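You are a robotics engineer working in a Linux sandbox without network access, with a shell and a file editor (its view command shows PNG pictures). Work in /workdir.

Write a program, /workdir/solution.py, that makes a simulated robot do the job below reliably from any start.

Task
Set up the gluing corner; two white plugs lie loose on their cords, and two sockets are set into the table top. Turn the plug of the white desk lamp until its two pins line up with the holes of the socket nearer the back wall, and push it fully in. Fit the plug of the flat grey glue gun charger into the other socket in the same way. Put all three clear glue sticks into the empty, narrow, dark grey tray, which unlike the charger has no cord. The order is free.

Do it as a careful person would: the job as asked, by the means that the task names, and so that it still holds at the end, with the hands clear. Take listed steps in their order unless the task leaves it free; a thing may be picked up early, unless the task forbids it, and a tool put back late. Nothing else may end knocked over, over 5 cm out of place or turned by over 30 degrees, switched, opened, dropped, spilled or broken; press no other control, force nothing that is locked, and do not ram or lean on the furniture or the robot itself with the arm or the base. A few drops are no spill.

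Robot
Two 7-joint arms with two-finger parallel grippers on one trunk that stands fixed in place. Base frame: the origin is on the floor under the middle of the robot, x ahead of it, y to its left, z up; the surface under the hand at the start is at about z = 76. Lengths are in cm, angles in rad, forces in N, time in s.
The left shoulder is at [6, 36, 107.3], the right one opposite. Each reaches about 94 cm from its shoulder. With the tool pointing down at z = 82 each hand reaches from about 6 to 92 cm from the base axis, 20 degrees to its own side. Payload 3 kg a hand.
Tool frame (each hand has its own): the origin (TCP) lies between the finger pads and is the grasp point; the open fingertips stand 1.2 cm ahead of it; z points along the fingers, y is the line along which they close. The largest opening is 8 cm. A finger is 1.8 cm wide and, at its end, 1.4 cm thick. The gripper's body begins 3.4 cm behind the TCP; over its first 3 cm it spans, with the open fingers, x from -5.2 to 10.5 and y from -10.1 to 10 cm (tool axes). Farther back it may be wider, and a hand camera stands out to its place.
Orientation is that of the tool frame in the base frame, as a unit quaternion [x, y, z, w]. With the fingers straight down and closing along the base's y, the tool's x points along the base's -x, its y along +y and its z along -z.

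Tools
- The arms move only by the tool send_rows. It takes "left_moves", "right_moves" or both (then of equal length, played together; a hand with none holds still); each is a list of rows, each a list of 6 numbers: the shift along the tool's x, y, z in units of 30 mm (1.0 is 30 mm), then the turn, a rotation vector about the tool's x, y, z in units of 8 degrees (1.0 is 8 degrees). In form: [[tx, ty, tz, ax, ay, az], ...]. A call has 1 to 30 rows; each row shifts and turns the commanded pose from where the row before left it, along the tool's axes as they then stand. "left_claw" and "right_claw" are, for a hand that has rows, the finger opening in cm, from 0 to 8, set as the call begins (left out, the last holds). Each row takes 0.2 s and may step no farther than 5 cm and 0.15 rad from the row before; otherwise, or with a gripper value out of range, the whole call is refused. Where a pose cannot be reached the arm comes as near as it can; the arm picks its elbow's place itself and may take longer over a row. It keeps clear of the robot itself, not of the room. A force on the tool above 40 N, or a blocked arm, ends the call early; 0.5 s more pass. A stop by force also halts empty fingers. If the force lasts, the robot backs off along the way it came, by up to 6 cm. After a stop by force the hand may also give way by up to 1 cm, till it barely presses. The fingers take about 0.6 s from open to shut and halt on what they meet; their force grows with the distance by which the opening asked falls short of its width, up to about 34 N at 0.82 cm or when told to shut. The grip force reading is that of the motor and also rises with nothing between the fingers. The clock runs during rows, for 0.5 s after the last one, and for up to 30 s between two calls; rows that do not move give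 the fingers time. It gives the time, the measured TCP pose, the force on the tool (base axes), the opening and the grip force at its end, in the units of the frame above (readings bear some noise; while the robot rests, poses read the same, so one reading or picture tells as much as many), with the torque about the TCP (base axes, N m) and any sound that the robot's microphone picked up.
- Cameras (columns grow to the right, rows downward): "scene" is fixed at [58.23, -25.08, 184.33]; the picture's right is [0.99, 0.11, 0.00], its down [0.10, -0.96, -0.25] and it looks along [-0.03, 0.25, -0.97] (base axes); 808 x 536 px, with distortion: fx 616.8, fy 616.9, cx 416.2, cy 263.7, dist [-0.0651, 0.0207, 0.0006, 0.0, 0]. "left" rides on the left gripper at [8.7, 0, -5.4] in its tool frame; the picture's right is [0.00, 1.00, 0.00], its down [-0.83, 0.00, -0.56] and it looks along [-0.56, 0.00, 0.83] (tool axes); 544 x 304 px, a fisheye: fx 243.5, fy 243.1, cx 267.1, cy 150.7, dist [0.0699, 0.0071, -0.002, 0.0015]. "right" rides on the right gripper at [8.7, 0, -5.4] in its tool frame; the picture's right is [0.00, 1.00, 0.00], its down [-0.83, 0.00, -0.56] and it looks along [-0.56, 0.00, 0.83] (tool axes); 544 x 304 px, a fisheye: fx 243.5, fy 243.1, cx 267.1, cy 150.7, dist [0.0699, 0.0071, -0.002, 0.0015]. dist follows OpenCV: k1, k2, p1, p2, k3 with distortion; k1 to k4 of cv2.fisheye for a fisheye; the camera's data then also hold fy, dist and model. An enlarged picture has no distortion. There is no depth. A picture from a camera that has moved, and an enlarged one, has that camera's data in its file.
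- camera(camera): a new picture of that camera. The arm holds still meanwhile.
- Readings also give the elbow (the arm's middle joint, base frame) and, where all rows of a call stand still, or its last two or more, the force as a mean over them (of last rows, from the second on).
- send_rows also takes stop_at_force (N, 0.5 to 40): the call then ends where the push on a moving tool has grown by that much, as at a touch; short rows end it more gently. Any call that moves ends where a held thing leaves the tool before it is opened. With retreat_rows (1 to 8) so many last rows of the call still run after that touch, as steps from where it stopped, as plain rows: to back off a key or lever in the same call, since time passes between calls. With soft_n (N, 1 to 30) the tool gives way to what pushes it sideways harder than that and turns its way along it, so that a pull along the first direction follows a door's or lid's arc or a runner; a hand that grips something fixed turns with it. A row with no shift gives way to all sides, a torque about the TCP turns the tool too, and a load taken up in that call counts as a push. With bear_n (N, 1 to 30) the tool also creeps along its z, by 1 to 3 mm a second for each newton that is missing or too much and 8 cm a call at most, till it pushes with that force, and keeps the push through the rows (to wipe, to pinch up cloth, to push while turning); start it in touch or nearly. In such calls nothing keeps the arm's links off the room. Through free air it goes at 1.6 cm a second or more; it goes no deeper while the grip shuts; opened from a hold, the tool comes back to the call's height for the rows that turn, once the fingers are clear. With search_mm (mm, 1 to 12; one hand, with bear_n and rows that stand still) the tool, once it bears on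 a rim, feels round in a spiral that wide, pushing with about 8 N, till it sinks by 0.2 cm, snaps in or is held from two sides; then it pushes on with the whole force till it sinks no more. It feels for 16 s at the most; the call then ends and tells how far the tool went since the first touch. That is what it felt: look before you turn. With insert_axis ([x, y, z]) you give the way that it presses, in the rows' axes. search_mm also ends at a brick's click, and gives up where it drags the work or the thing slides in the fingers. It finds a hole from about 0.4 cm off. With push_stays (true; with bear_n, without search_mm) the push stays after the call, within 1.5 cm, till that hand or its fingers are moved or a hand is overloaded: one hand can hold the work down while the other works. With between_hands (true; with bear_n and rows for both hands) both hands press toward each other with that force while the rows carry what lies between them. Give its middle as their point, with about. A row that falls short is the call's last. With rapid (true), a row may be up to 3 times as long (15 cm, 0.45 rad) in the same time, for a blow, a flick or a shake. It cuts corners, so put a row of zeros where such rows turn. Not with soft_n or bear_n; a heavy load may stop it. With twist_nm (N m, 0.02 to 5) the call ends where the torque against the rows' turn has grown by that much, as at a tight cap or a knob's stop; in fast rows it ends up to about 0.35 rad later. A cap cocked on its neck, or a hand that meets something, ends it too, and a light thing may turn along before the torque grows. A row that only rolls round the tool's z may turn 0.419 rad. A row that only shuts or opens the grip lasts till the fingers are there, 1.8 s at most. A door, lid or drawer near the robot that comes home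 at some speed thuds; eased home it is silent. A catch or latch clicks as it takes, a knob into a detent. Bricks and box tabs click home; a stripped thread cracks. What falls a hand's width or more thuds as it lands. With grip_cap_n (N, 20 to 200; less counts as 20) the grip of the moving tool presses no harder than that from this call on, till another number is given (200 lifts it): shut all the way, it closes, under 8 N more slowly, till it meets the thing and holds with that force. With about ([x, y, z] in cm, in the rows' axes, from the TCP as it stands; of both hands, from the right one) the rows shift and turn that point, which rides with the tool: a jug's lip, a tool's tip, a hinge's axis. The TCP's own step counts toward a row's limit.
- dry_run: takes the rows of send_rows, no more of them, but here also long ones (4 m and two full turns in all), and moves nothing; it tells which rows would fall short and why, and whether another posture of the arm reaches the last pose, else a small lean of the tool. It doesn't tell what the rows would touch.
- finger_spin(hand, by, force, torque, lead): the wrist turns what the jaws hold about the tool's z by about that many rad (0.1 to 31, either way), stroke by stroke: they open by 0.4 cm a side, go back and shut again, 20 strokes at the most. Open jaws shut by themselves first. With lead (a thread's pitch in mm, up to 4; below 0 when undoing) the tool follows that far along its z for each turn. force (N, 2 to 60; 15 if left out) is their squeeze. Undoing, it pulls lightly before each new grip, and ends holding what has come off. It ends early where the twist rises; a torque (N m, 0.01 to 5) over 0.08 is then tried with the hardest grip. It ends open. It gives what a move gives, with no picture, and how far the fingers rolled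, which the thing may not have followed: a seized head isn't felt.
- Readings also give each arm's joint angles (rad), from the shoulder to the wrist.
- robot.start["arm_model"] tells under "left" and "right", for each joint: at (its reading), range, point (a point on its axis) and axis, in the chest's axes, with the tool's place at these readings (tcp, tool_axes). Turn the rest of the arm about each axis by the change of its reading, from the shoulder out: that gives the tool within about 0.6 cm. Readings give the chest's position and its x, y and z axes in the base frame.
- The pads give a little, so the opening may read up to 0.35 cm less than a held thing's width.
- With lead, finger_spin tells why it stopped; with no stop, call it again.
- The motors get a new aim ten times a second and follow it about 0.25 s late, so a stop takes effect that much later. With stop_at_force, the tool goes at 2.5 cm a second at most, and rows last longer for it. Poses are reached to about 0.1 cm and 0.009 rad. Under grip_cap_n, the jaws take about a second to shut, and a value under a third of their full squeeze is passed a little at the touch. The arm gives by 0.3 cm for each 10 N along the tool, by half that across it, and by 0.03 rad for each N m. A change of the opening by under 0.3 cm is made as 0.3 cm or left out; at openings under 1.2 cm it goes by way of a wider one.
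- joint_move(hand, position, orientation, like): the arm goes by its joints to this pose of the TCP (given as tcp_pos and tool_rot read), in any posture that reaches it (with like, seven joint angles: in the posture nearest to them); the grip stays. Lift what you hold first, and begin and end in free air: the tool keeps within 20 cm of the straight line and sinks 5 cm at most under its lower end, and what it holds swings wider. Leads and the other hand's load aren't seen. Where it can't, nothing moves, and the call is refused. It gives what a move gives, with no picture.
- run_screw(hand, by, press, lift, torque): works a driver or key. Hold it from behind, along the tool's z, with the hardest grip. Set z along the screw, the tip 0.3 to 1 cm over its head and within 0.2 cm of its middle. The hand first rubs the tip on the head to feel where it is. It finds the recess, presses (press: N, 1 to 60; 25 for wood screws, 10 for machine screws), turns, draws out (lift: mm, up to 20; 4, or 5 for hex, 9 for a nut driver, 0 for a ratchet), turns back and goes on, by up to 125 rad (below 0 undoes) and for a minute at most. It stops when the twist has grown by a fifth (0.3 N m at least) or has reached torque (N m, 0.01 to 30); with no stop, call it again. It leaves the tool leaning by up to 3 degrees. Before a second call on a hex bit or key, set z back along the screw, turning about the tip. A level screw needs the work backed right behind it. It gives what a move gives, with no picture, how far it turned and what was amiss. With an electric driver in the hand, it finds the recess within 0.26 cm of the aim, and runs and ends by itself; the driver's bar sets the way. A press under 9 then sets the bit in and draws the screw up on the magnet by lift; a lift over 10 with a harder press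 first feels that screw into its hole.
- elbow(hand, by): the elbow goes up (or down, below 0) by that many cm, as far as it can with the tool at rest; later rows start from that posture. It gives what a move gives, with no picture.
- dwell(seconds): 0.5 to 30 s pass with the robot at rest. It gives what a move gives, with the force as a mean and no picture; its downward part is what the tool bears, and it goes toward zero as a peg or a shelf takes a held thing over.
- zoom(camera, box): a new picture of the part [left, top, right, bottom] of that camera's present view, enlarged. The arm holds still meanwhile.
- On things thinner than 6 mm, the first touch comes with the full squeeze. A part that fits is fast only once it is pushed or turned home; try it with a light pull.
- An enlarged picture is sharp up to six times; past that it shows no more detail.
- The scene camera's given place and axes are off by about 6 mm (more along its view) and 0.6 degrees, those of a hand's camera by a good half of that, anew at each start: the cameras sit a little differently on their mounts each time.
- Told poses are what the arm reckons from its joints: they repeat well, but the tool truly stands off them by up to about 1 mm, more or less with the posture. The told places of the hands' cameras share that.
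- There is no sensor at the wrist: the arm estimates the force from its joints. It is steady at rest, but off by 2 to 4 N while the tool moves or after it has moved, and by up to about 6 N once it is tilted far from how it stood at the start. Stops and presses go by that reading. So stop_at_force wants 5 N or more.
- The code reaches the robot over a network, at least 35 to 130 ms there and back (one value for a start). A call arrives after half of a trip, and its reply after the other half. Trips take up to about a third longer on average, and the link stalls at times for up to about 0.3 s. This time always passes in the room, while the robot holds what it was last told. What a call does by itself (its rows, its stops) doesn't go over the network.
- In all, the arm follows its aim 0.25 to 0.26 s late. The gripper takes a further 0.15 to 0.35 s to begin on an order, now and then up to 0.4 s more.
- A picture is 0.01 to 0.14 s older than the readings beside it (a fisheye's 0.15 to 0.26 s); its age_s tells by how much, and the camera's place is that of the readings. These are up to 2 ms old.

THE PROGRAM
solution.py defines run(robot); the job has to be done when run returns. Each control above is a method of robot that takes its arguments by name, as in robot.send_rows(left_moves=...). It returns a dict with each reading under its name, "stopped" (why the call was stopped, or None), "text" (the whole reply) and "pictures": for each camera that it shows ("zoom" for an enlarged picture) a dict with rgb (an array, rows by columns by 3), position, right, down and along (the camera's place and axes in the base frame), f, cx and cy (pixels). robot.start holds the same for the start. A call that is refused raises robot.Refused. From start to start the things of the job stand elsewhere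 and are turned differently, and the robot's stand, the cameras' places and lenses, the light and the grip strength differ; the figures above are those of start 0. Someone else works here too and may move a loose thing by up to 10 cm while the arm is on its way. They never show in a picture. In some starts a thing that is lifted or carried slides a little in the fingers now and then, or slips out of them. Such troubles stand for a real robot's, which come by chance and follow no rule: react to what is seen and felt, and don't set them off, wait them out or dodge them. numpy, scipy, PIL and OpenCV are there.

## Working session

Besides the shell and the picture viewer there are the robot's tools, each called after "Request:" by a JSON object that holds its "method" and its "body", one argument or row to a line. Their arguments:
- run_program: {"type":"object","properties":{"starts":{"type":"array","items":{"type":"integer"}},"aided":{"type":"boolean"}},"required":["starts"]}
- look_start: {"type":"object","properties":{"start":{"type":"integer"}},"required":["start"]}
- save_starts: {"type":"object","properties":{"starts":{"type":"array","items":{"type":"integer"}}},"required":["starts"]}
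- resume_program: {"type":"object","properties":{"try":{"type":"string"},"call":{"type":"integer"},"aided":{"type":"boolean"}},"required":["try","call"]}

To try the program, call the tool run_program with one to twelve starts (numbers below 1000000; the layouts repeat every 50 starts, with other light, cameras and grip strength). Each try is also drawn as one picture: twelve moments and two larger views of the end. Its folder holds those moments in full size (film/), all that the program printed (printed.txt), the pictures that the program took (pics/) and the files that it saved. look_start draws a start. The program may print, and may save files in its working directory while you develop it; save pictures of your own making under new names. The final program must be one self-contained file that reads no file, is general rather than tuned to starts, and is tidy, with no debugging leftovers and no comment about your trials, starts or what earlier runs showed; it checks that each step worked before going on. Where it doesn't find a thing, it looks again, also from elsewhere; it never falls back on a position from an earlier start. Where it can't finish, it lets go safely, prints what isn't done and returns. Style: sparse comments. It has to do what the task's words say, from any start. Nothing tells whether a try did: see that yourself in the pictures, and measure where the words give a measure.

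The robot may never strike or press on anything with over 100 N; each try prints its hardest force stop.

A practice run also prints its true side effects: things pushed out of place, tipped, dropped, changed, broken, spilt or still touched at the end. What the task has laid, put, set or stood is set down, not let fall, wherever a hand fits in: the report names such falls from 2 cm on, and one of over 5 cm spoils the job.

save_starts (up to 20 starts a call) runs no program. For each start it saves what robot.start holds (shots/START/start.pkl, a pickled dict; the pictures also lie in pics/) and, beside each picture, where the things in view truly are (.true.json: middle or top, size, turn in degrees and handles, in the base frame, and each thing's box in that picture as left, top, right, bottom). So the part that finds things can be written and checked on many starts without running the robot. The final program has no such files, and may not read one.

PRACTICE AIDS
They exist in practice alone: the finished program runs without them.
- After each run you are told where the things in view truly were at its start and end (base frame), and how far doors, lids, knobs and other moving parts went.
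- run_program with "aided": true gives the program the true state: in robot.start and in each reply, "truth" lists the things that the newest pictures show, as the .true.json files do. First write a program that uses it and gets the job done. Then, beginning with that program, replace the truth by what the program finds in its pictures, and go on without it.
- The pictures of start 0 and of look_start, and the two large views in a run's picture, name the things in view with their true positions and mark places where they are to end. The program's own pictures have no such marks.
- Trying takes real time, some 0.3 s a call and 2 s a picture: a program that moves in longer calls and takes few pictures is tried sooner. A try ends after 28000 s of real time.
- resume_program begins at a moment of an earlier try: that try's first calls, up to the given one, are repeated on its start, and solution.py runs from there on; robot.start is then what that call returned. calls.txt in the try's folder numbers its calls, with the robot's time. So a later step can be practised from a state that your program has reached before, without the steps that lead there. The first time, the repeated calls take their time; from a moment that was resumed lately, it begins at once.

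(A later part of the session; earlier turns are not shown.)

```bash
cd /workdir && wc -l src/*.py && cat src/a_geom.py src/b_kin.py src/c_cam.py
```

```text
    89 src/a_geom.py
    89 src/b_kin.py
   118 src/c_cam.py
   158 src/d_fit.py
   399 src/e_find.py
   125 src/f_cord.py
   211 src/g_robot.py
   287 src/h_plan.py
   266 src/i_scene.py
   608 src/j_job.py
  2350 total
"""Gluing corner: plug in the lamp and the charger, and put the glue sticks into their tray."""

import collections
import contextlib
import copy
import functools
import itertools
import re

import cv2
import numpy as np
from scipy import ndimage, optimize
from scipy.spatial import cKDTree
from scipy.spatial.transform import Rotation

UP = np.array([0.0, 0.0, 1.0])
DOWN_TOOL = np.diag([1.0, -1.0, -1.0])
TABLE_Z = 76.0


# ---------------------------------------------------------------- geometry

def unit(a):
    a = np.asarray(a, float)
    return a / np.maximum(np.linalg.norm(a, axis=-1, keepdims=True), 1e-12)


def norm(a):
    return np.linalg.norm(a, axis=-1)


def dot(a, b):
    return (a * b).sum(-1)


def wrap(angle, period=2 * np.pi):
    return (angle + period / 2) % period - period / 2


def heading(angle):
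    return np.stack([np.cos(angle), np.sin(angle), 0 * angle], -1)


def bearing(v):
    return np.arctan2(v[..., 1], v[..., 0])


def rot(v):
    v = np.asarray(v, float)
    return Rotation.from_rotvec(v.reshape(-1, 3)).as_matrix().reshape(v.shape + (3,))


def rotvec(R):
    return Rotation.from_matrix(R.reshape(-1, 3, 3)).as_rotvec().reshape(R.shape[:-1])


def turned(R, v):
    return (R @ np.asarray(v, float)[..., None])[..., 0]


def inv(R):
    return np.swapaxes(R, -1, -2)


def yawed(angle):
    return rot(np.multiply.outer(angle, UP))


def tool_frame(azimuth, pitch=0.0):
    """Tool x points along azimuth; the fingers lean that way by pitch."""
    return yawed(azimuth) @ rot(np.multiply.outer(pitch, [0, -1.0, 0])) @ DOWN_TOOL


def swing_twist(R):
    """Splits a tool frame into its lean (a level rotation vector) and its azimuth."""
    z = R[..., 2]
    swing = unit(np.cross(-UP, z)) * np.arccos(np.clip(-z[..., 2], -1, 1))[..., None]
    return swing, bearing((rot(-swing) @ R)[..., 0])


def from_swing_twist(swing, azimuth):
    return rot(swing) @ yawed(azimuth) @ DOWN_TOOL


def box_distance(points, half):
    d = np.abs(points) - half
    return norm(np.maximum(d, 0)) + np.minimum(d.max(-1), 0)


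# ---------------------------------------------------------------- arm model

class Chain:
    """Kinematics of one arm, for whole batches of postures."""

    def __init__(self, model, chest):
        self.zero = np.array(model["at"])
        self.low, self.high = np.array(model["range"]).T
        self.points = np.array(model["point"]) + chest
        self.axes = unit(model["axis"])
        self.tcp = np.array(model["tcp"]) + chest
        self.frame = Rotation.from_matrix(np.array(model["tool_axes"]).T).as_matrix()
        self.shoulder = self.points[1]
        cross = np.cross(self.axes[:, None], np.eye(3)).transpose(0, 2, 1)
        self.cross, self.cross2 = cross, cross @ cross

    def forward(self, q):
        R, t = np.tile(np.eye(3), (len(q), 1, 1)), np.zeros((len(q), 3))
        sin, cos = np.sin(q - self.zero), np.cos(q - self.zero)
        points, axes = [], []
        for i in range(7):
            points.append(R @ self.points[i] + t)
            axes.append(R @ self.axes[i])
            R = R @ (np.eye(3) + sin[:, i, None, None] * self.cross[i]
                     + (1 - cos[:, i, None, None]) * self.cross2[i])
            t = points[-1] - R @ self.points[i]
        return R @ self.tcp + t, R @ self.frame, np.stack(points, 1), np.stack(axes, 1)

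    def track(self, q, p, R, rounds=3):
        """Least-change joint steps toward a pose, as the arm itself takes them."""
        low, high = self.low + 0.03, self.high - 0.03
        low[3] = 0.47
        for k in range(rounds + 1):
            now_p, now_R, points, axes = self.forward(q)
            slip = np.cross(now_R, R, axis=1).sum(2) / 2
            error = np.concatenate([(p - now_p) / 100, slip], 1)
            if k == rounds:
                return q, np.maximum(norm(p - now_p), 20 * norm(slip))
            J = inv(np.concatenate([np.cross(axes, now_p[:, None] - points) / 100, axes], 2))
            for _ in range(2):
                solved = np.linalg.solve(J @ inv(J) + 2e-5 * np.eye(6), error[..., None])
                step = (inv(J) @ solved)[..., 0]
                free = ((q > low) | (step > 0)) & ((q < high) | (step < 0))
                if free.all():
                    break
                J = J * free[:, None]
            step *= np.minimum(1, 0.25 / (np.abs(step).max(1, keepdims=True) + 1e-9))
            q = np.clip(q + step, low, high)

    def overturn(self, wrist):
        """How far these angles of the last joint lie beyond its range."""
        return np.maximum(self.low[6] - wrist, wrist - self.high[6])

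    def spare_reach(self, p, R):
        """How much farther the arm could stretch with the tool at this pose."""
        z = R[..., 2]
        d = self.shoulder - p + 20.7 * z
        along = dot(d, z)
        return 71.95 - np.hypot(along, norm(d - along[..., None] * z) - 8.8)

    def links(self, q):
        """Spheres (centres, radii) that cover the arm from the shoulder to the flange."""
        p, R, points, axes = self.forward(q)
        shoulder, upper, elbow, wrist = (points[:, i] for i in (1, 2, 3, 5))
        fore = axes[:, 4] * np.sign(dot(axes[:, 4], wrist - elbow))[:, None]
        side, z = axes[:, 5], R[..., 2]
        balls = [(shoulder + f * (upper - shoulder), 6.5) for f in (0.3, 0.55, 0.8)]
        balls += [(elbow + s * axes[:, 3], 6.2) for s in (-5, 0, 5)]
        balls += [(wrist - s * fore, 5.8) for s in (32, 27, 22)]
        balls += [(wrist - s * fore + 8 * side, r) for s, r in ((19, 3.6), (14, 3.4), (9, 3.8), (4, 4.4))]
        balls += [(wrist + s * side, 5.0) for s in (0, 4, 7.5)]
        balls += [(p - s * z, 4.7) for s in (13, 16.5, 20.7, 24.5)]
        return np.stack([c for c, _ in balls], 1), np.array([r for _, r in balls])


def hand_spheres(gap):
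    """Spheres (centres in the tool frame, radii) that cover the hand, its camera and fingers."""
    balls = [(x, y, z, 1.2) for y in (-9, -6.8, -4.5, -2.2, 0, 2.2, 4.5, 6.8, 9)
             for z, w in ((-4.7, 0.8), (-7.2, 1.0), (-9.5, 1.6)) for x in (-w, w)]
    balls += [(x, y, z, 0.6) for x in (-4.7, -3.2) for y in (-1.4, 0, 1.4) for z in (-5.0, -6.4, -7.8)]
    balls += [(9.1, 0, -6.7, 2.2), (6.3, 0, -8.3, 1.0), (-4.6, 4.6, -12.6, 2.8), (-4.6, -4.6, -12.6, 1.0)]
    body = len(balls)
    for s in (-1, 1):
        balls += [(x, s * (gap / 2 + y), z, 0.4) for x in (-0.5, 0.5) for y in (0.4, 1.0) for z in (0.8, 0)]
        balls += [(0, s * (gap / 2 + y), z, r) for y, z, r in ((1.2, -1.2, 0.95), (1.8, -2.5, 1.05))]
    balls = np.array(balls)
    return balls[:, :3], balls[:, 3], body


# ---------------------------------------------------------------- pictures

class View:
    """One picture with its camera."""

    def __init__(self, data):
        self.rgb = data.get("rgb")
        self.position = np.array(data["position"], float)
        axes = np.array([data["right"], data["down"], data["along"]], float)
        self.axes = Rotation.from_matrix(axes).as_matrix()
        self.focal = np.array([data["f"], data.get("fy", data["f"])])
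        self.centre = np.array([data["cx"], data["cy"]])
        self.model, self.dist = data.get("model"), data.get("dist")
        self.size = np.array(self.rgb.shape[1::-1])
        self.cache = {}

    def corrected(self, shift, turn):
        """Applies a mounting error, given in the camera's own axes."""
        view = copy.copy(self)
        view.position, view.axes = self.position + shift @ self.axes, rot(-turn) @ self.axes
        return view

    def project(self, points):
        x, y, z = np.moveaxis((np.asarray(points, float) - self.position) @ self.axes.T, -1, 0)
        k = self.dist
        if self.model == "fisheye":
            r = np.maximum(np.hypot(x, y), 1e-9)
            t = np.arctan2(r, z)
            scale = t * (1 + k[0] * t ** 2 + k[1] * t ** 4 + k[2] * t ** 6 + k[3] * t ** 8) / r
            a, b = x * scale, y * scale
        else:
            z = np.maximum(z, 1e-3)
            a, b = x / z, y / z
            if self.model == "radial":
                r2 = np.minimum(a * a + b * b, 2.5)
                gain = 1 + k[0] * r2 + k[1] * r2 ** 2 + k[4] * r2 ** 3
                a, b = (a * gain + 2 * k[2] * a * b + k[3] * (r2 + 2 * a * a),
                        b * gain + k[2] * (r2 + 2 * b * b) + 2 * k[3] * a * b)
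        return np.stack([a, b], -1) * self.focal + self.centre

    def shows(self, points, border=2):
        px = self.project(points)
        return ((px > border) & (px < self.size - 1 - border)).all(-1)

    def pixel(self, point):
        """Width of a pixel, in cm, at that point."""
        return abs(dot(np.asarray(point) - self.position, self.axes[2])) / self.focal[0]

    def at_height(self, points, z):
        """Where the sight lines through these points meet the height z."""
        ray = np.asarray(points, float) - self.position
        return self.position + ray * ((z - self.position[2]) / ray[..., 2])[..., None]

    def log_grey(self, blur):
        blur = round(max(blur, 0.7), 1)
        if blur not in self.cache:
            grey = cv2.GaussianBlur(self.rgb.astype(np.float32).mean(2), (0, 0), blur)
            self.cache[blur] = np.log(grey + 6)
        return self.cache[blur]


def sample(image, px):
    flat = np.asarray(px, np.float32).reshape(-1, 2)
    padded = np.resize(flat, (len(flat) // 256 + 1, 256, 2))
    values = cv2.remap(image.astype(np.float32, copy=False), padded, None, cv2.INTER_LINEAR,
                       borderMode=cv2.BORDER_REPLICATE)
    return values.reshape(-1, *image.shape[2:])[:len(flat)].reshape(np.shape(px)[:-1] + image.shape[2:])


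class TopView:
    """Pictures redrawn as seen from straight above, on the level plane through origin."""

    def __init__(self, views, origin, angle, x_range, y_range, step):
        self.origin, self.step, self.angle = np.asarray(origin, float), step, angle
        self.axes = yawed(angle).T[:2]
        self.corner = np.array([x_range[0], y_range[0]])
        self.eye = views[0].position
        xs, ys = np.arange(*x_range, step), np.arange(*y_range, step)
        points = self.origin + xs[None, :, None] * self.axes[0] + ys[:, None, None] * self.axes[1]
        total = np.zeros(points.shape, np.float32)
        weight = np.zeros(points.shape[:2], np.float32)
        for view in views:
            px = view.project(points).astype(np.float32)
            inset = np.minimum(px, view.size - 1 - px).min(-1)
            if inset.max() <= 1:
                continue
            pixel = view.pixel(points[inset > 1].mean(0))
            rgb = view.rgb.astype(np.float32)
            if step > 1.3 * pixel:
                rgb = cv2.GaussianBlur(rgb, (0, 0), 0.45 * step / pixel)
            part = cv2.remap(rgb, px[..., 0], px[..., 1], cv2.INTER_LINEAR)
            share = (np.clip((inset - 1) / 25, 0, 1) / pixel ** 4).astype(np.float32)
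            total += part * share[..., None]
            weight += share
        self.seen = weight > 0
        self.rgb = total / np.maximum(weight, 1e-9)[..., None]
        self.rgb[~self.seen] = np.median(self.rgb[self.seen], axis=0) if self.seen.any() else 1
        self.grey = np.log(self.rgb.mean(2) + 6)
        self.blue = np.log((self.rgb[..., 1:].mean(2) + 6) / (self.rgb[..., 0] + 6))

    def world(self, px):
        return self.origin + (np.asarray(px, float) * self.step + self.corner) @ self.axes

    def pixels(self, points):
        """Where points show in this view, their height above its plane allowed for."""
        ray = np.asarray(points, float) - self.eye
        on_plane = self.eye + ray * ((self.origin[2] - self.eye[2]) / ray[..., 2])[..., None]
        return ((on_plane - self.origin) @ self.axes.T - self.corner) / self.step

    def blurred(self, cm, image=None):
        return cv2.GaussianBlur(self.grey if image is None else image, (0, 0), cm / self.step)

    def grid(self):
        rows, columns = np.indices(self.grey.shape)
        return self.world(np.stack([columns, rows], -1))
```

```bash
cd /workdir && cat src/j_job.py
```

```text
# ---------------------------------------------------------------- the job

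AT_EDGE = np.array([-5.0, 0, -0.55])
LOOKOUTS = [(-62, 8), (-62, 40), (-38, 40), (-38, 8), (-14, 10)]
STICK_COUNT = 3


def difference(a, b):
    return norm(a.centre - b.centre), norm(rotvec(a.frame.T @ b.frame))


def squared(plug):
    """The plug without a roll that is too small to be measured."""
    x = plug.frame[:, 0]
    roll = np.clip(np.arcsin(x[2]), -0.12, 0.12)
    return Pose(plug.centre, rot(unit(np.cross(UP, x)) * roll) @ plug.frame, plug.score)


class Load:
    """A thing in a hand: its pose in the tool frame, and where it was picked up."""

    def __init__(self, plan, held, blocks):
        self.arm, self.handling, self.held, self.blocks = plan.arm, plan.handling, held, blocks
        self.origin, self.left_at, self.wrist = self.pose, None, self.arm.joints[6]

    @property
    def pose(self):
        return self.arm.pose.carrying(self.held)

    def tool_at(self, pose):
        return pose.carrying(self.held.inverse())

    def route(self, goals):
        goal, path = plan_carry(self.arm, self.blocks, self.handling, self.held.inverse(), goals)
        if not goal:
            raise Setback("the thing cannot be carried there in this grasp")
        return goal, path

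    def carry(self, path, height, shift=0.0):
        """Follows a planned path, but ends above its goal."""
        path = path.copy()
        path[-1, :3] += height * UP + shift
        path[-2, :2], path[-2, 2] = path[-1, :2], max(path[-2:, 2])
        if not self.arm.follow(path, pace=0.6):
            raise Setback("the thing slipped or was held back")


class Job:
    def __init__(self, robot):
        self.rig = Rig(robot)
        self.scene = self.load = None
        self.stowed, self.failures = 0, collections.Counter()
        self.handlings = {name: copy.deepcopy(PLUG) for name in PLUGS}
        self.jams = []

    # -- getting about

    def travel(self, arm, target, claw=None, without=()):
        gap = arm.gap if claw is None else claw
        costs, _, paths = plan_travel(arm, self.scene.blocks(*without), waypoint(target.centre, target.frame)[None], gap)
        note("travel", arm.name, target.centre, costs[0])  # dbg
        if costs[0] >= BLOCKED:
            raise Setback("there is no clear way for the arm")
        if not arm.follow(paths[0], claw):
            raise Setback("the arm met something on its way")

    def park(self, arm, again=True):
        """Takes an arm to a place where it hides little from the overhead camera."""
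        spots = [(40, 48, 106), (30, 56, 106), (42, 34, 108), (24, 62, 104), (48, 58, 108), (32, 40, 108)]
        targets = np.array([(x, arm.side * y, z, 0, 0, np.pi + arm.side * 0.26) for x, y, z in spots])
        costs, joints, paths = plan_travel(arm, self.scene.blocks(), targets, arm.gap)
        centres, radii = arm.chain.links(joints)
        centres = np.concatenate([centres, targets[:, None, :3] + 6 * UP], 1)
        eye = self.rig.overhead.wide.position
        rays = unit(self.scene.area() - eye)
        offside = norm(np.cross((centres - eye)[:, :, None], rays))
        hidden = (offside < np.r_[radii + 1, 11][:, None]).any(1).mean(1)
        best = (costs + 60 * hidden + 0.1 * np.arange(len(spots))).argmin()
        if costs[best] > 5 or hidden[best] > 0.02: note("park", arm.name, best, costs, hidden)  # dbg
        if norm(targets[best, :3] - arm.pose.centre) > 1.5 and (costs[best] >= BLOCKED or not arm.follow(paths[best])):
            if again:
                arm.unwind()
                self.park(arm, False)

    def settle(self, arm, target):
        for _ in range(2):
            if norm(arm.pose.centre - target.centre) > 0.08 or difference(arm.pose, target)[1] > 0.015:
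                arm.go(target.centre, target.frame, pace=0.5)

    # -- looking

    def find_table(self):
        camera = self.rig.overhead
        for attempt in range(3):
            for guess in table_candidates([camera.picture()])[:1 + attempt]:
                view = camera.zoom(guess.world([-SOCKET_SPACING / 2, 0, 0]), 17)
                far, near = (fit_socket(view, socket, 1.2) for socket in Scene(guess).sockets.values())
                note("table", guess.score, far.score, near.score)  # dbg
                if min(far.score, near.score) > 0.25 and far.score + near.score > 0.85:
                    self.scene = Scene(Pose(far.centre, yawed(bearing(far.centre - near.centre))))
                    return
            for arm in self.rig.arms:
                arm.go([38 - 4 * attempt, arm.side * (46 + 8 * attempt), 108])
        raise Setback("the sockets cannot be seen")

    def measure_sockets(self):
        """Places the sockets by the hand camera, and corrects the overhead camera by them."""
        arm, scene = self.rig.arms[0], self.scene
        middle = scene.table.world([-SOCKET_SPACING / 2, 0, 0])
        out = bearing(middle - arm.chain.shoulder)
        self.travel(arm, Pose(middle - 9 * heading(out) + 18 * UP, tool_frame(out + np.pi, -0.35)), 6.0)
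        arm.camera.calibrate()
        found = [fit_socket(arm.camera.zoom(socket.centre, 8), socket, 3.0) for socket in scene.sockets.values()]
        note("sockets", [s.score for s in found])  # dbg
        check("socket", found[0].centre), check("socket", found[1].centre)  # dbg
        if min(socket.score for socket in found) < 0.3:
            return
        camera = self.rig.overhead
        seen = camera.present().project([socket.centre for socket in scene.sockets.values()])
        real = np.array([socket.centre for socket in found])
        scale = np.array([0.6, 0.6, 1.0, 0.01, 0.01, 0.01])

        def misfit(x):
            view = camera.wide.corrected(*np.split(x * scale, 2))
            return np.r_[(view.project(real) - seen).ravel() * view.pixel(middle) / 0.1, x]

        camera.shift, camera.turn = np.split(optimize.least_squares(misfit, np.zeros(6)).x * scale, 2)
        frame = yawed(bearing(real[0] - real[1]))
        scene.place(Pose(real.mean(0) + frame[:, 0] * SOCKET_SPACING / 2, frame))
        scene.read_lamp([arm.camera.picture()])

    def survey(self):
        for arm in self.rig.arms:
            self.park(arm)
        camera = self.rig.overhead
        views = Survey(camera, camera.tiles(self.scene.area(), 0.08))
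        self.scene.read_lamp(views)
        self.scene.read_boxes(views)
        self.scene.read_plugs(views)
        for name, plug in self.scene.plugs.items(): check(name + " plug", plug.world([0, 0, -0.95]), plug.frame)  # dbg
        self.scene.read_sticks(views, 0.8 * (self.stowed >= STICK_COUNT))
        dump("survey", views=list(views), scene=self.scene)  # dbg

    def missing(self):
        """The readers for what is still needed but has not been seen."""
        scene = self.scene
        if len(scene.plugs) < len(PLUGS):
            yield scene.read_plugs
        if self.stowed < STICK_COUNT and not scene.tray:
            yield scene.read_boxes
        if self.stowed < STICK_COUNT and not scene.sticks:
            yield functools.partial(scene.read_sticks, least=0)

    def search(self, lookout):
        """Looks for what is missing with the nearer hand's camera, above the fingers in its picture."""
        spot, area = self.scene.table.world([*lookout, 0]), self.scene.area()
        arm, other = sorted(self.rig.arms, key=lambda arm: norm(spot - arm.chain.shoulder))
        out = bearing(spot - arm.chain.shoulder)
        self.park(other)
        self.travel(arm, Pose(spot - 6 * heading(out) + 26 * UP, tool_frame(out + np.pi)), 6.0)
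        arm.camera.calibrate()
        views = Survey(arm.camera, arm.camera.tiles(area[norm(area - spot) < 18], 0.08))
        views[0].size = views[0].size * [1, 0.7]
        for read in self.missing():
            read(views)
        note("searched", lookout, list(self.missing()) == [])  # dbg
        dump("search", views=list(views), scene=self.scene)  # dbg

    def look_at_plug(self, arm, plug):
        arm.camera.calibrate()
        view = arm.camera.zoom(plug.centre, 6)
        dump("plug", view=view, plug=plug, scene=self.scene)  # dbg
        found = fit_plug(view, plug.centre, 1.6, self.scene.floor, bearing(plug.frame[:, 0]))
        for socket in self.scene.sockets.values():
            if norm((socket.centre - plug.centre)[:2]) < 2:
                plugged = fit_plugged(view, socket)
                found = plugged if plugged.score > found.score - 0.05 else found
        note("plug seen", found.centre - plug.centre, found.score, np.degrees(found.tilt))  # dbg
        check("plug", found.world([0, 0, -0.95]), found.frame)  # dbg
        if found.score < 0.3:
            self.scene.mirages.append(plug.centre)
            raise Setback("the plug is not where it was")
        return squared(found)

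    def look_at_held_plug(self, felt=None):
        arm, held = self.load.arm, self.load.held
        if not 3.1 < arm.gap < 3.9:
            raise Setback("the plug is not squarely in the fingers")
        view = arm.camera.zoom(self.load.pose.centre, 3.8)
        floor = float(self.scene.floor(self.load.pose.centre)) + 0.1
        dump("held", view=view, tool=arm.pose, held=held, floor=floor, gap=arm.gap, felt=felt)  # dbg
        self.load.held = fit_held_plug(view, arm.pose, held, floor, felt)
        note("held", self.load.held.centre, "was", held.centre, np.degrees(rotvec(self.load.held.frame @ held.frame.T)), self.load.held.score)  # dbg
        check("plug", self.load.pose.world([0, 0, -0.95]), self.load.pose.frame)  # dbg

    def look_at_stick(self, arm, stick):
        arm.camera.calibrate()
        views = Survey(None, [arm.camera.zoom(stick.centre, 10)])
        dump("stick", view=views[0], stick=stick, scene=self.scene)  # dbg
        top = TopView(views, stick.centre, 0.0, (-11, 11), (-11, 11), 0.1)
        found = [other for other in self.scene.sticks_in(top, views, 3, [stick]) if segment_gap(other, stick) < 2]
        if not found:
            self.scene.mirages.append(stick.centre)
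            raise Setback("the glue stick is not where it was")
        along = found[0].local(stick.centre)[0]
        if 0.7 < abs(along) < 2:
            found[0].centre = found[0].world([along / 2, 0, 0])
        check("stick", found[0].centre, found[0].frame)  # dbg
        return found[0]

    # -- handling

    def take(self, thing, choose, look, without=()):
        """Goes over a thing, looks at it again and grasps it; returns the plan."""
        for looks in range(3):
            plan = choose(thing)
            if plan is None:
                raise Setback("no grasp was found")
            arm, tool = plan.arm, thing.carrying(plan.grasp)
            tool.frame = yawed(plan.skew) @ tool.frame
            note("plan", arm.name, plan.cost, "grasp", plan.grasp.centre, np.degrees(np.arcsin(plan.grasp.frame[2, 0])), "skew", np.degrees(plan.skew), "goal", self.scene.table.local(plan.goal.centre), "turn", np.degrees(plan.goal.turn))  # dbg
            shift, turn = difference(arm.pose, tool.raised(HOVER))
            if looks and shift < 3 and turn < 0.5:
                break
            for other in self.rig.arms:
                if other is not arm and other.pose.centre[2] < TABLE_Z + 27:
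                    self.park(other)
            self.travel(arm, tool.raised(HOVER), max(plan.handling.opening, 5.8), without)
            if looks < 2:
                thing = look(arm, thing)
        arm.go(tool.centre + 3 * UP, tool.frame, plan.handling.opening, pace=0.5)
        reached = arm.go(tool.centre, tool.frame, pace=0.4, stop_at_force=12)
        if not reached and arm.pose.centre[2] > tool.centre[2] + 0.5:
            raise Setback("the fingers came down on something")
        arm.grip(0)
        self.load = Load(plan, arm.pose.inverse().carrying(tool.carrying(plan.grasp.inverse())),
                         self.scene.blocks(*without))
        return plan

    def let_go(self):
        load, self.load = self.load, None
        load.left_at = load.pose
        load.arm.grip(load.handling.release)
        load.arm.go(load.arm.pose.centre + HOVER * UP, pace=0.5)

    def set_down(self, goals):
        """Leaves the thing in hand on the table, at the best of some places."""
        _, path = self.load.route(goals)
        self.load.carry(path, 2.5)
        self.load.arm.go(path[-1, :3], pace=0.3, stop_at_force=10)
        self.let_go()

    def recover(self):
        """Puts back what a hand still holds, and lifts the hands off the table."""
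        load = self.load
        if load:
            load.arm.grip(0)
        if load and load.arm.gap > 0.25:
            arm = load.arm
            if norm(load.pose.centre - load.origin.centre) > 0.5:
                back = min(goals_at(load.pose, load.origin), key=lambda goal: abs(arm.joints[6] - load.wrist - goal.turn))
                try:
                    return self.set_down([back])
                except Setback:
                    arm.go(arm.pose.centre + (load.origin.centre - load.pose.centre)[2] * UP, pace=0.3, stop_at_force=10)
            self.let_go()
        self.load = None
        for arm in self.rig.arms:
            if arm.pose.centre[2] < TABLE_Z + 8:
                arm.go(arm.pose.centre + HOVER * UP, pace=0.5)

    # -- plugs

    def plug_goals(self, endings, plug):
        """The ways for a plug into its socket: upright, a little aslant, or pivoted at the plate's edge first."""
        outward, across, _ = self.scene.table.frame.T
        goals = []
        for ending in endings:
            seat = ending.seat
            turn = ending.turn - wrap(bearing(plug.frame[:, 0]) - bearing(ending.start.frame[:, 0]))
            cost = ending.cost + 6 * sum(max(difference(seat, jam)) < 1.5 for jam in self.jams)

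            def pitched(pitch, pins):
                frame = rot(-across * pitch) @ seat.frame
                return Pose(pins - frame @ PIN_ENDS, frame)

            edge = seat.centre - SEATED + self.scene.table.frame @ AT_EDGE
            goals += [Goal(pitched(pitch, seat.world(PIN_ENDS)), cost + 20 * abs(pitch), turn, ending)
                      for pitch in (0, -0.09, 0.09)]
            goals += [Goal(pitched(pitch, edge), cost + 5, turn, ending, facing)
                      for facing in (outward, -outward) for pitch in (0, 0.25, 0.5)]
        return goals

    def handier_goals(self, arm, blocks, name, endings, plug):
        """Places near a plug where it can be grasped squarely, even after its cord has sprung back."""
        scene, cord = self.scene, self.scene.cord(name)
        shifts = [np.zeros(3)] + [far * heading(way) for far in (3, 6, 9, 12) for way in np.arange(8) * np.pi / 4]
        moves = [shift + turn * UP for shift in shifts for turn in np.radians(np.arange(-90, 91, 30))
                 if scene.vacant(blocks, plug.centre + shift, 3.0)]
        if not moves:
            return []
        trail = cord.carry(np.array(moves))
        lasting = cord.ends(cord.release(trail[-1]))[:, 0] - cord.ends(cord.rest)[:, 0]
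< truncated lines 304-325 >
...s and plan_move(arms, blocks, PLUG_CORNERS, plug, goals, limit=plan.cost if plan else BLOCKED) or plan

    def connect(self, name):
        """Takes a plug to its socket and pushes it home."""
        scene, socket, own = self.scene, self.scene.sockets[name], [name + " plug"]
        if name == "charger" and scene.charger_gap(socket.centre) < 5:
            own.append("charger")
        blocks, endings = scene.blocks(*own), scene.endings(name, self.rig.arms[0].chain.shoulder)
        plan = self.take(squared(scene.plugs[name]), lambda plug: self.plan_plug(blocks, name, endings, plug),
                         self.look_at_plug, own)
        load = self.load
        try:
            if plan.handling is PLUG_CORNERS:
                self.set_down([plan.goal])
            else:
                plan.grasp.score += 2
                self.plug_in(name, endings)
        finally:
            scene.moved(name, load.pose if self.load else load.left_at)

    def plug_in(self, name, endings):
        arm, load, socket = self.load.arm, self.load, self.scene.sockets[name]
        self.look_at_held_plug()
        if norm(load.held.centre) > 2.2:
            raise Setback("the fingers hold the plug too near its edge")
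        arm.go(arm.pose.centre + 2.5 * UP, pace=0.5)
        self.look_at_held_plug()
        for _ in range(6):
            goal, path = load.route(self.plug_goals(endings, load.pose))
            seat = goal.ending.seat
            endings = [Ending(seat, 0.0, seat, 0.0, NOWHERE)]
            note("pivot" if goal.facing.any() else "seat", "tilt", np.degrees(goal.tilt), "via", self.scene.table.local(goal.via))  # dbg
            if goal.facing.any():
                self.pivot(socket, goal, path)
            elif self.align(socket, goal, path) and self.insert(name, seat):
                return
            else:
                arm.go(arm.pose.centre + 3 * UP, pace=0.3)
                self.look_at_held_plug()
        raise Setback("the pins do not find the holes")

    def pivot(self, socket, goal, path):
        """Turns the plug in the fingers: the plate's edge holds its pins back while the hand moves over them."""
        load, arm = self.load, self.load.arm
        load.carry(path, 2)
        self.look_at_held_plug()
        grasp, seat = load.held.inverse(), goal.ending.seat
        frames, costs = lean_costs(arm, load.blocks, seat.world([grasp.centre]), goal.facing)
        beyond = rot(0.25 * socket.frame[:, 1])
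        shares = np.r_[0, np.linspace(0, 1, 7)][:, None]
        tools, plugs = (rot(shares * rotvec(beyond @ end @ start.T)) @ start
                        for start, end in ((arm.pose.frame, frames[costs.argmin()]), (load.pose.frame, seat.frame)))
        pins = socket.world(AT_EDGE + np.outer([0, 0.7, 0.85, 0.95, 0.95, 0.95, 0.95, 0.95], [1, 0, 0]))
        path = np.concatenate([[arm.point], waypoint(pins + plugs @ (grasp.centre - PIN_ENDS), tools)])
        path[:, 5] = np.unwrap(path[:, 5])
        arm.follow(path, pace=0.3)
        arm.nudge(np.zeros(3)); note("pivoted", arm.force, arm.pose.centre - path[-1, :3], "lean", np.degrees(np.arcsin(tools[[0, -1], 2, 0])), "rel", np.degrees(rotvec(tools[-1].T @ plugs[-1] @ load.held.frame.T)))  # dbg
        likely = tools[-1].T @ plugs[-1]
        load.held = Pose(-likely @ grasp.centre, likely)
        arm.go(arm.pose.centre - 1.0 * socket.frame[:, 0], pace=0.3)
        arm.go(arm.pose.centre + 3 * UP, pace=0.3)
        self.look_at_held_plug(Pose(socket.world(AT_EDGE - [0.1, 0, 0]), socket.frame))

    def align(self, socket, goal, path):
        """Brings the pins just over the holes, as the hand camera sees both; False if the plug slipped too far."""
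        load, arm = self.load, self.load.arm
        planned = load.tool_at(goal)
        lens = planned.world(arm.camera.place) - goal.centre
        ahead, lift = unit(lens * [1, 1, 0]), 5.0
        shadow = max(dot(lens, ahead) + (2 - dot(lens, ahead)) * (lens[2] + lift + 1.2) / (lens[2] + z) for z in (-1.2, 1.2))
        load.carry(path, lift, -ahead * np.clip(shadow + 2.7, 0, 5))
        view = arm.camera.zoom(socket.centre, 5.5)
        dump("socket", view=view, socket=socket)  # dbg
        found = fit_socket(view, socket, 0.8)
        note("socket seen", found.centre - socket.centre, np.degrees(rotvec(found.frame @ socket.frame.T))[2], found.score)  # dbg
        check("socket", found.centre)  # dbg
        shift = (found.centre - socket.centre) * (found.score > 0.3)
        goal.ending.seat.centre += shift
        for height in (1.5, 0.5):
            self.look_at_held_plug()
            target = load.tool_at(goal)
            if norm(rotvec(target.frame.T @ planned.frame)) > 0.14:
                return False
            target.frame = rot(rotvec(target.frame @ planned.frame.T) * [0.5, 0.5, 1]) @ planned.frame
            pins = goal.world(PIN_ENDS) + shift + (PIN_LENGTH + height) * UP
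            target.centre = pins - target.frame @ load.held.world(PIN_ENDS)
            arm.go(target.centre, target.frame, pace=0.4)
        self.settle(arm, target)
        return True

    def push(self, arm, rest, limit):
        """Pushes down up to a force, giving way sideways, and eases off again; True if something snapped in."""
        aim, give, side, snapped = arm.pose.centre[2], 1 / 60, np.zeros(3), False
        for _ in range(14):
            push = arm.force - rest
            if push[2] > (22 if snapped else limit):
                break
            give *= 0.4 if dot(push, side) < -16 else 1
            side, step = push * [1, 1, 0], np.clip((36 - push[2]) / 30, 0.1, 0.4)
            reply = arm.nudge(np.clip(give * side, -0.2, 0.2) - step * UP)
            aim, snapped = aim - step, snapped or "snap" in reply["text"]
            note("push", arm.pose.centre[2], arm.force - rest, snapped)  # dbg
            if reply["stopped"]:
                return snapped
        arm.nudge((arm.pose.centre[2] - aim) * UP)
        note("eased", arm.pose.centre[2], arm.force - rest)  # dbg
        return snapped

    def insert(self, name, seat):
        """Feels the pins into the holes and pushes the plug home; False if the holes were missed."""
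        scene, load, arm = self.scene, self.load, self.load.arm
        depth = lambda: seat.centre[2] + PIN_LENGTH - load.pose.centre[2]
        arm.nudge(np.zeros(3))
        rest = arm.force
        heard = arm.nudge(-1.6 * UP, stop_at_force=10)["text"]
        note("touch", depth(), arm.force - rest)  # dbg
        if depth() < -0.6:
            raise Setback("something lies on the socket")
        if depth() < 0.45:
            heard += arm.send(np.zeros((2, 6)), bear_n=12, search_mm=5, insert_axis=(-UP @ arm.pose.frame).tolist())["text"]
            note("search", depth(), arm.force - rest)  # dbg
        straight = abs(load.held.inverse().centre[1]) < 0.9
        snapped = self.push(arm, rest, 0 if depth() < 0.35 else 33 if straight else 14) or "snap" in heard
        self.look_at_held_plug()
        reached = depth()
        note("end", reached, arm.force - rest, snapped)  # dbg
        if not snapped and reached < 0.5:
            return False
        self.let_go()
        if (not snapped or reached < PIN_LENGTH - 0.22) and not self.press(arm, name, seat, snapped):
            self.jams.append(seat)
            raise Setback("the plug does not go fully in")
        scene.homes[name] = seat
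        return True

    def press(self, arm, name, seat, snapped):
        """Pushes a plug that stands in its holes home with the shut fingertips; True if it got there."""
        top = seat.world(SEATED)
        tool, tip = plan_press(arm, self.scene.blocks(name + " plug"), top)
        if not tool:
            raise Setback("the top of the plug is out of reach")
        note("press lean", np.degrees(tool.tilt) - 180)  # dbg
        self.travel(arm, tool.raised(4), 0.0)
        self.settle(arm, tool.raised(PIN_LENGTH + 0.3))
        arm.nudge(np.zeros(3))
        rest = arm.force
        heard = arm.nudge(-(PIN_LENGTH + 0.3) * UP, stop_at_force=10)["text"]
        note("press touch", arm.pose.world(tip) - top, arm.force - rest)  # dbg
        snapped = self.push(arm, rest, 33) or snapped or "snap" in heard
        felt = arm.pose.world(tip)[2] - top[2]
        note("pressed", arm.pose.world(tip) - top, snapped)  # dbg
        arm.go(arm.pose.centre + 2 * UP, pace=0.5)
        arm.go(arm.pose.centre + 5 * UP, claw=PLUG.opening, pace=0.5)
        seen = fit_plugged(arm.camera.zoom(top, 5), self.scene.sockets[name])
        note("press seen", seen.centre - seat.centre, seen.score); check("plug", seen.world([0, 0, -0.95]), seen.frame)  # dbg
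        return seen.score > 0.25 and min(felt, seen.centre[2] - seat.centre[2]) < (0.25 if snapped else 0.12)

    # -- glue sticks

    def tray_goals(self, stick):
        tray = self.scene.tray
        local = [0, (-0.7, 0.7, 0)[self.stowed % 3], -0.3 + 0.75 * (self.stowed > 0)]
        return [goal for turn in (0, np.pi) for goal in goals_at(stick, Pose(tray.world(local), tray.frame @ yawed(turn)))]

    def staging_goals(self, blocks, stick):
        """Bare places toward the tray, for a stick that cannot be brought into it in one grasp."""
        scene, goals = self.scene, []
        for far, way, turn in itertools.product((7, 13, 22), np.arange(8) * np.pi / 4, (-0.6, 0, 0.6)):
            pose = Pose(stick.centre + far * heading(way), yawed(turn) @ stick.frame)
            line = pose.world(np.outer([-5, 0, 5], [1, 0, 0]))
            if scene.bare(line).all() and all(scene.vacant(blocks, point, 5.0) for point in line):
                goals.append(Goal(pose, 0.3 * norm(pose.centre - scene.tray.centre), turn))
        return goals

    def plan_stick(self, stick):
        scene, arms, goals = self.scene, self.rig.arms, self.tray_goals(stick)
        blocks, tray = scene.blocks("tray"), [Block(scene.tray, -TRAY_HALF, TRAY_HALF)]
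        for staging in (False, True):
            goals = self.staging_goals(blocks + tray, stick) if staging else goals
            for handling, skews in ((STICK, [0]), (STICK_NARROW, [0]), (STICK_ASKEW, [-20, 20, -40, 40])):
                plan = goals and plan_move(arms, blocks, handling, stick, goals, np.radians(skews), container=tray)
                if plan:
                    return plan
        plan = plan_move(arms, blocks, STICK_NARROW, stick, self.tray_goals(stick))
        scene.mirages += [stick.centre] * (plan is None)
        return plan

    def stow(self, stick):
        scene = self.scene
        plan = self.take(stick, self.plan_stick, self.look_at_stick, ("tray",))
        arm, load = plan.arm, self.load
        if not 0.25 < arm.gap < 1.0:
            raise Setback("the glue stick is not in the fingers")
        if flat_gap(scene.tray, TRAY_HALF, plan.goal.centre) > 0:
            return self.set_down([plan.goal])
        load.held.centre[1] = 0
        goal, path = load.route(self.tray_goals(load.pose))
        load.carry(path, 3.5)
        view = arm.camera.zoom(scene.tray.centre, 11)
        dump("tray", view=view, tray=scene.tray, tool=arm.pose, held=load.held, scene=scene)  # dbg
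        tray = fit_tray(view, scene.tray, (4, 2))
        note("tray", tray.centre - scene.tray.centre, tray.score, arm.gap)  # dbg
        check("tray", tray.centre, tray.frame)  # dbg
        check("stick", load.pose.centre, load.pose.frame)  # dbg
        if tray.score < 0.5 or norm(tray.centre - scene.tray.centre) > 1.5:
            scene.tray = None
            raise Setback("the tray is not where it was")
        target = load.tool_at(tray.carrying(scene.tray.inverse().carrying(goal)))
        scene.tray = tray
        self.settle(arm, target.raised(2.5))
        arm.go(target.centre, target.frame, pace=0.3, stop_at_force=10)
        self.let_go()
        dump("stowed", view=arm.camera.zoom(scene.tray.centre, 9), tray=tray, tool=arm.pose)  # dbg
        self.stowed += 1

    def stow_sticks(self):
        for stick in self.scene.sticks[:max(STICK_COUNT - self.stowed, 1)]:
            self.stow(stick)
            self.failures["sticks"] = 0

    # -- the whole job

    def hindrance(self, name):
        """How much the other plug, its cord and the charger are in this one's way."""
        scene, plug, socket = self.scene, self.scene.plugs[name], self.scene.sockets[name]
        points = [point for other in scene.plugs if other != name and not scene.seated(other)
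                  for point in (scene.plugs[other].centre, *scene.cords[other])]
        if not points:
            return 0.0
        gaps = cKDTree(np.array(points)[:, :2]).query(np.array([socket.centre, plug.centre, *scene.cords[name]])[:, :2])[0]
        covered = name == "lamp" and scene.charger_gap(np.array([socket.centre, *scene.cords[name]])) < 1
        tangled = (gaps[1:].min() < 1) * norm(plug.centre - socket.centre)
        return 0.8 * (gaps[0] < 3.5) + 0.3 * (gaps[1] < 3.5) + covered + 0.04 * tangled

    def steps(self):
        """What can be done next, each with its rank and name."""
        scene, steps = self.scene, []
        if scene.sticks and scene.tray and self.stowed < STICK_COUNT + 2:
            steps.append((0.0, "sticks", self.stow_sticks))
        for k, name in enumerate(PLUGS):
            if name in scene.plugs and not scene.seated(name):
                steps.append((0.1 + 0.1 * k + self.hindrance(name), name, functools.partial(self.connect, name)))
        return [(rank + 0.6 * self.failures[name], name, act) for rank, name, act in steps if self.failures[name] < 6]

    def next_step(self):
        self.survey()
        for lookout in LOOKOUTS:
            if not self.steps() and any(self.missing()):
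                with contextlib.suppress(Setback):
                    self.search(lookout)
        return min(self.steps(), default=None)

    def undone(self):
        left = [f"the {name}'s plug is not in its socket" for name in PLUGS
                if not (self.scene and self.scene.seated(name))]
        return left + ["not all glue sticks are in the tray"] * (self.stowed < STICK_COUNT)

    def work(self):
        self.find_table()
        self.measure_sockets()
        for _, name, act in itertools.islice(iter(self.next_step, None), 24):
            note("STEP", name)  # dbg
            try:
                act()
            except Setback as setback:
                print(f"Setback ({name}): {setback}")
                note("SETBACK", setback)  # dbg
                self.failures[name] += 1
                self.recover()
                if self.failures[name] == 3:
                    for arm in self.rig.arms:
                        arm.unwind()
        dump("final", view=self.rig.overhead.zoom(self.scene.table.world([-20, 10, 0]), 26))  # dbg


def run(robot):
    job = Job(robot)
    try:
        job.work()
    except Setback as setback:
        print("Giving up:", setback)
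        job.recover()
    for line in job.undone():
        print("Not done:", line)
```

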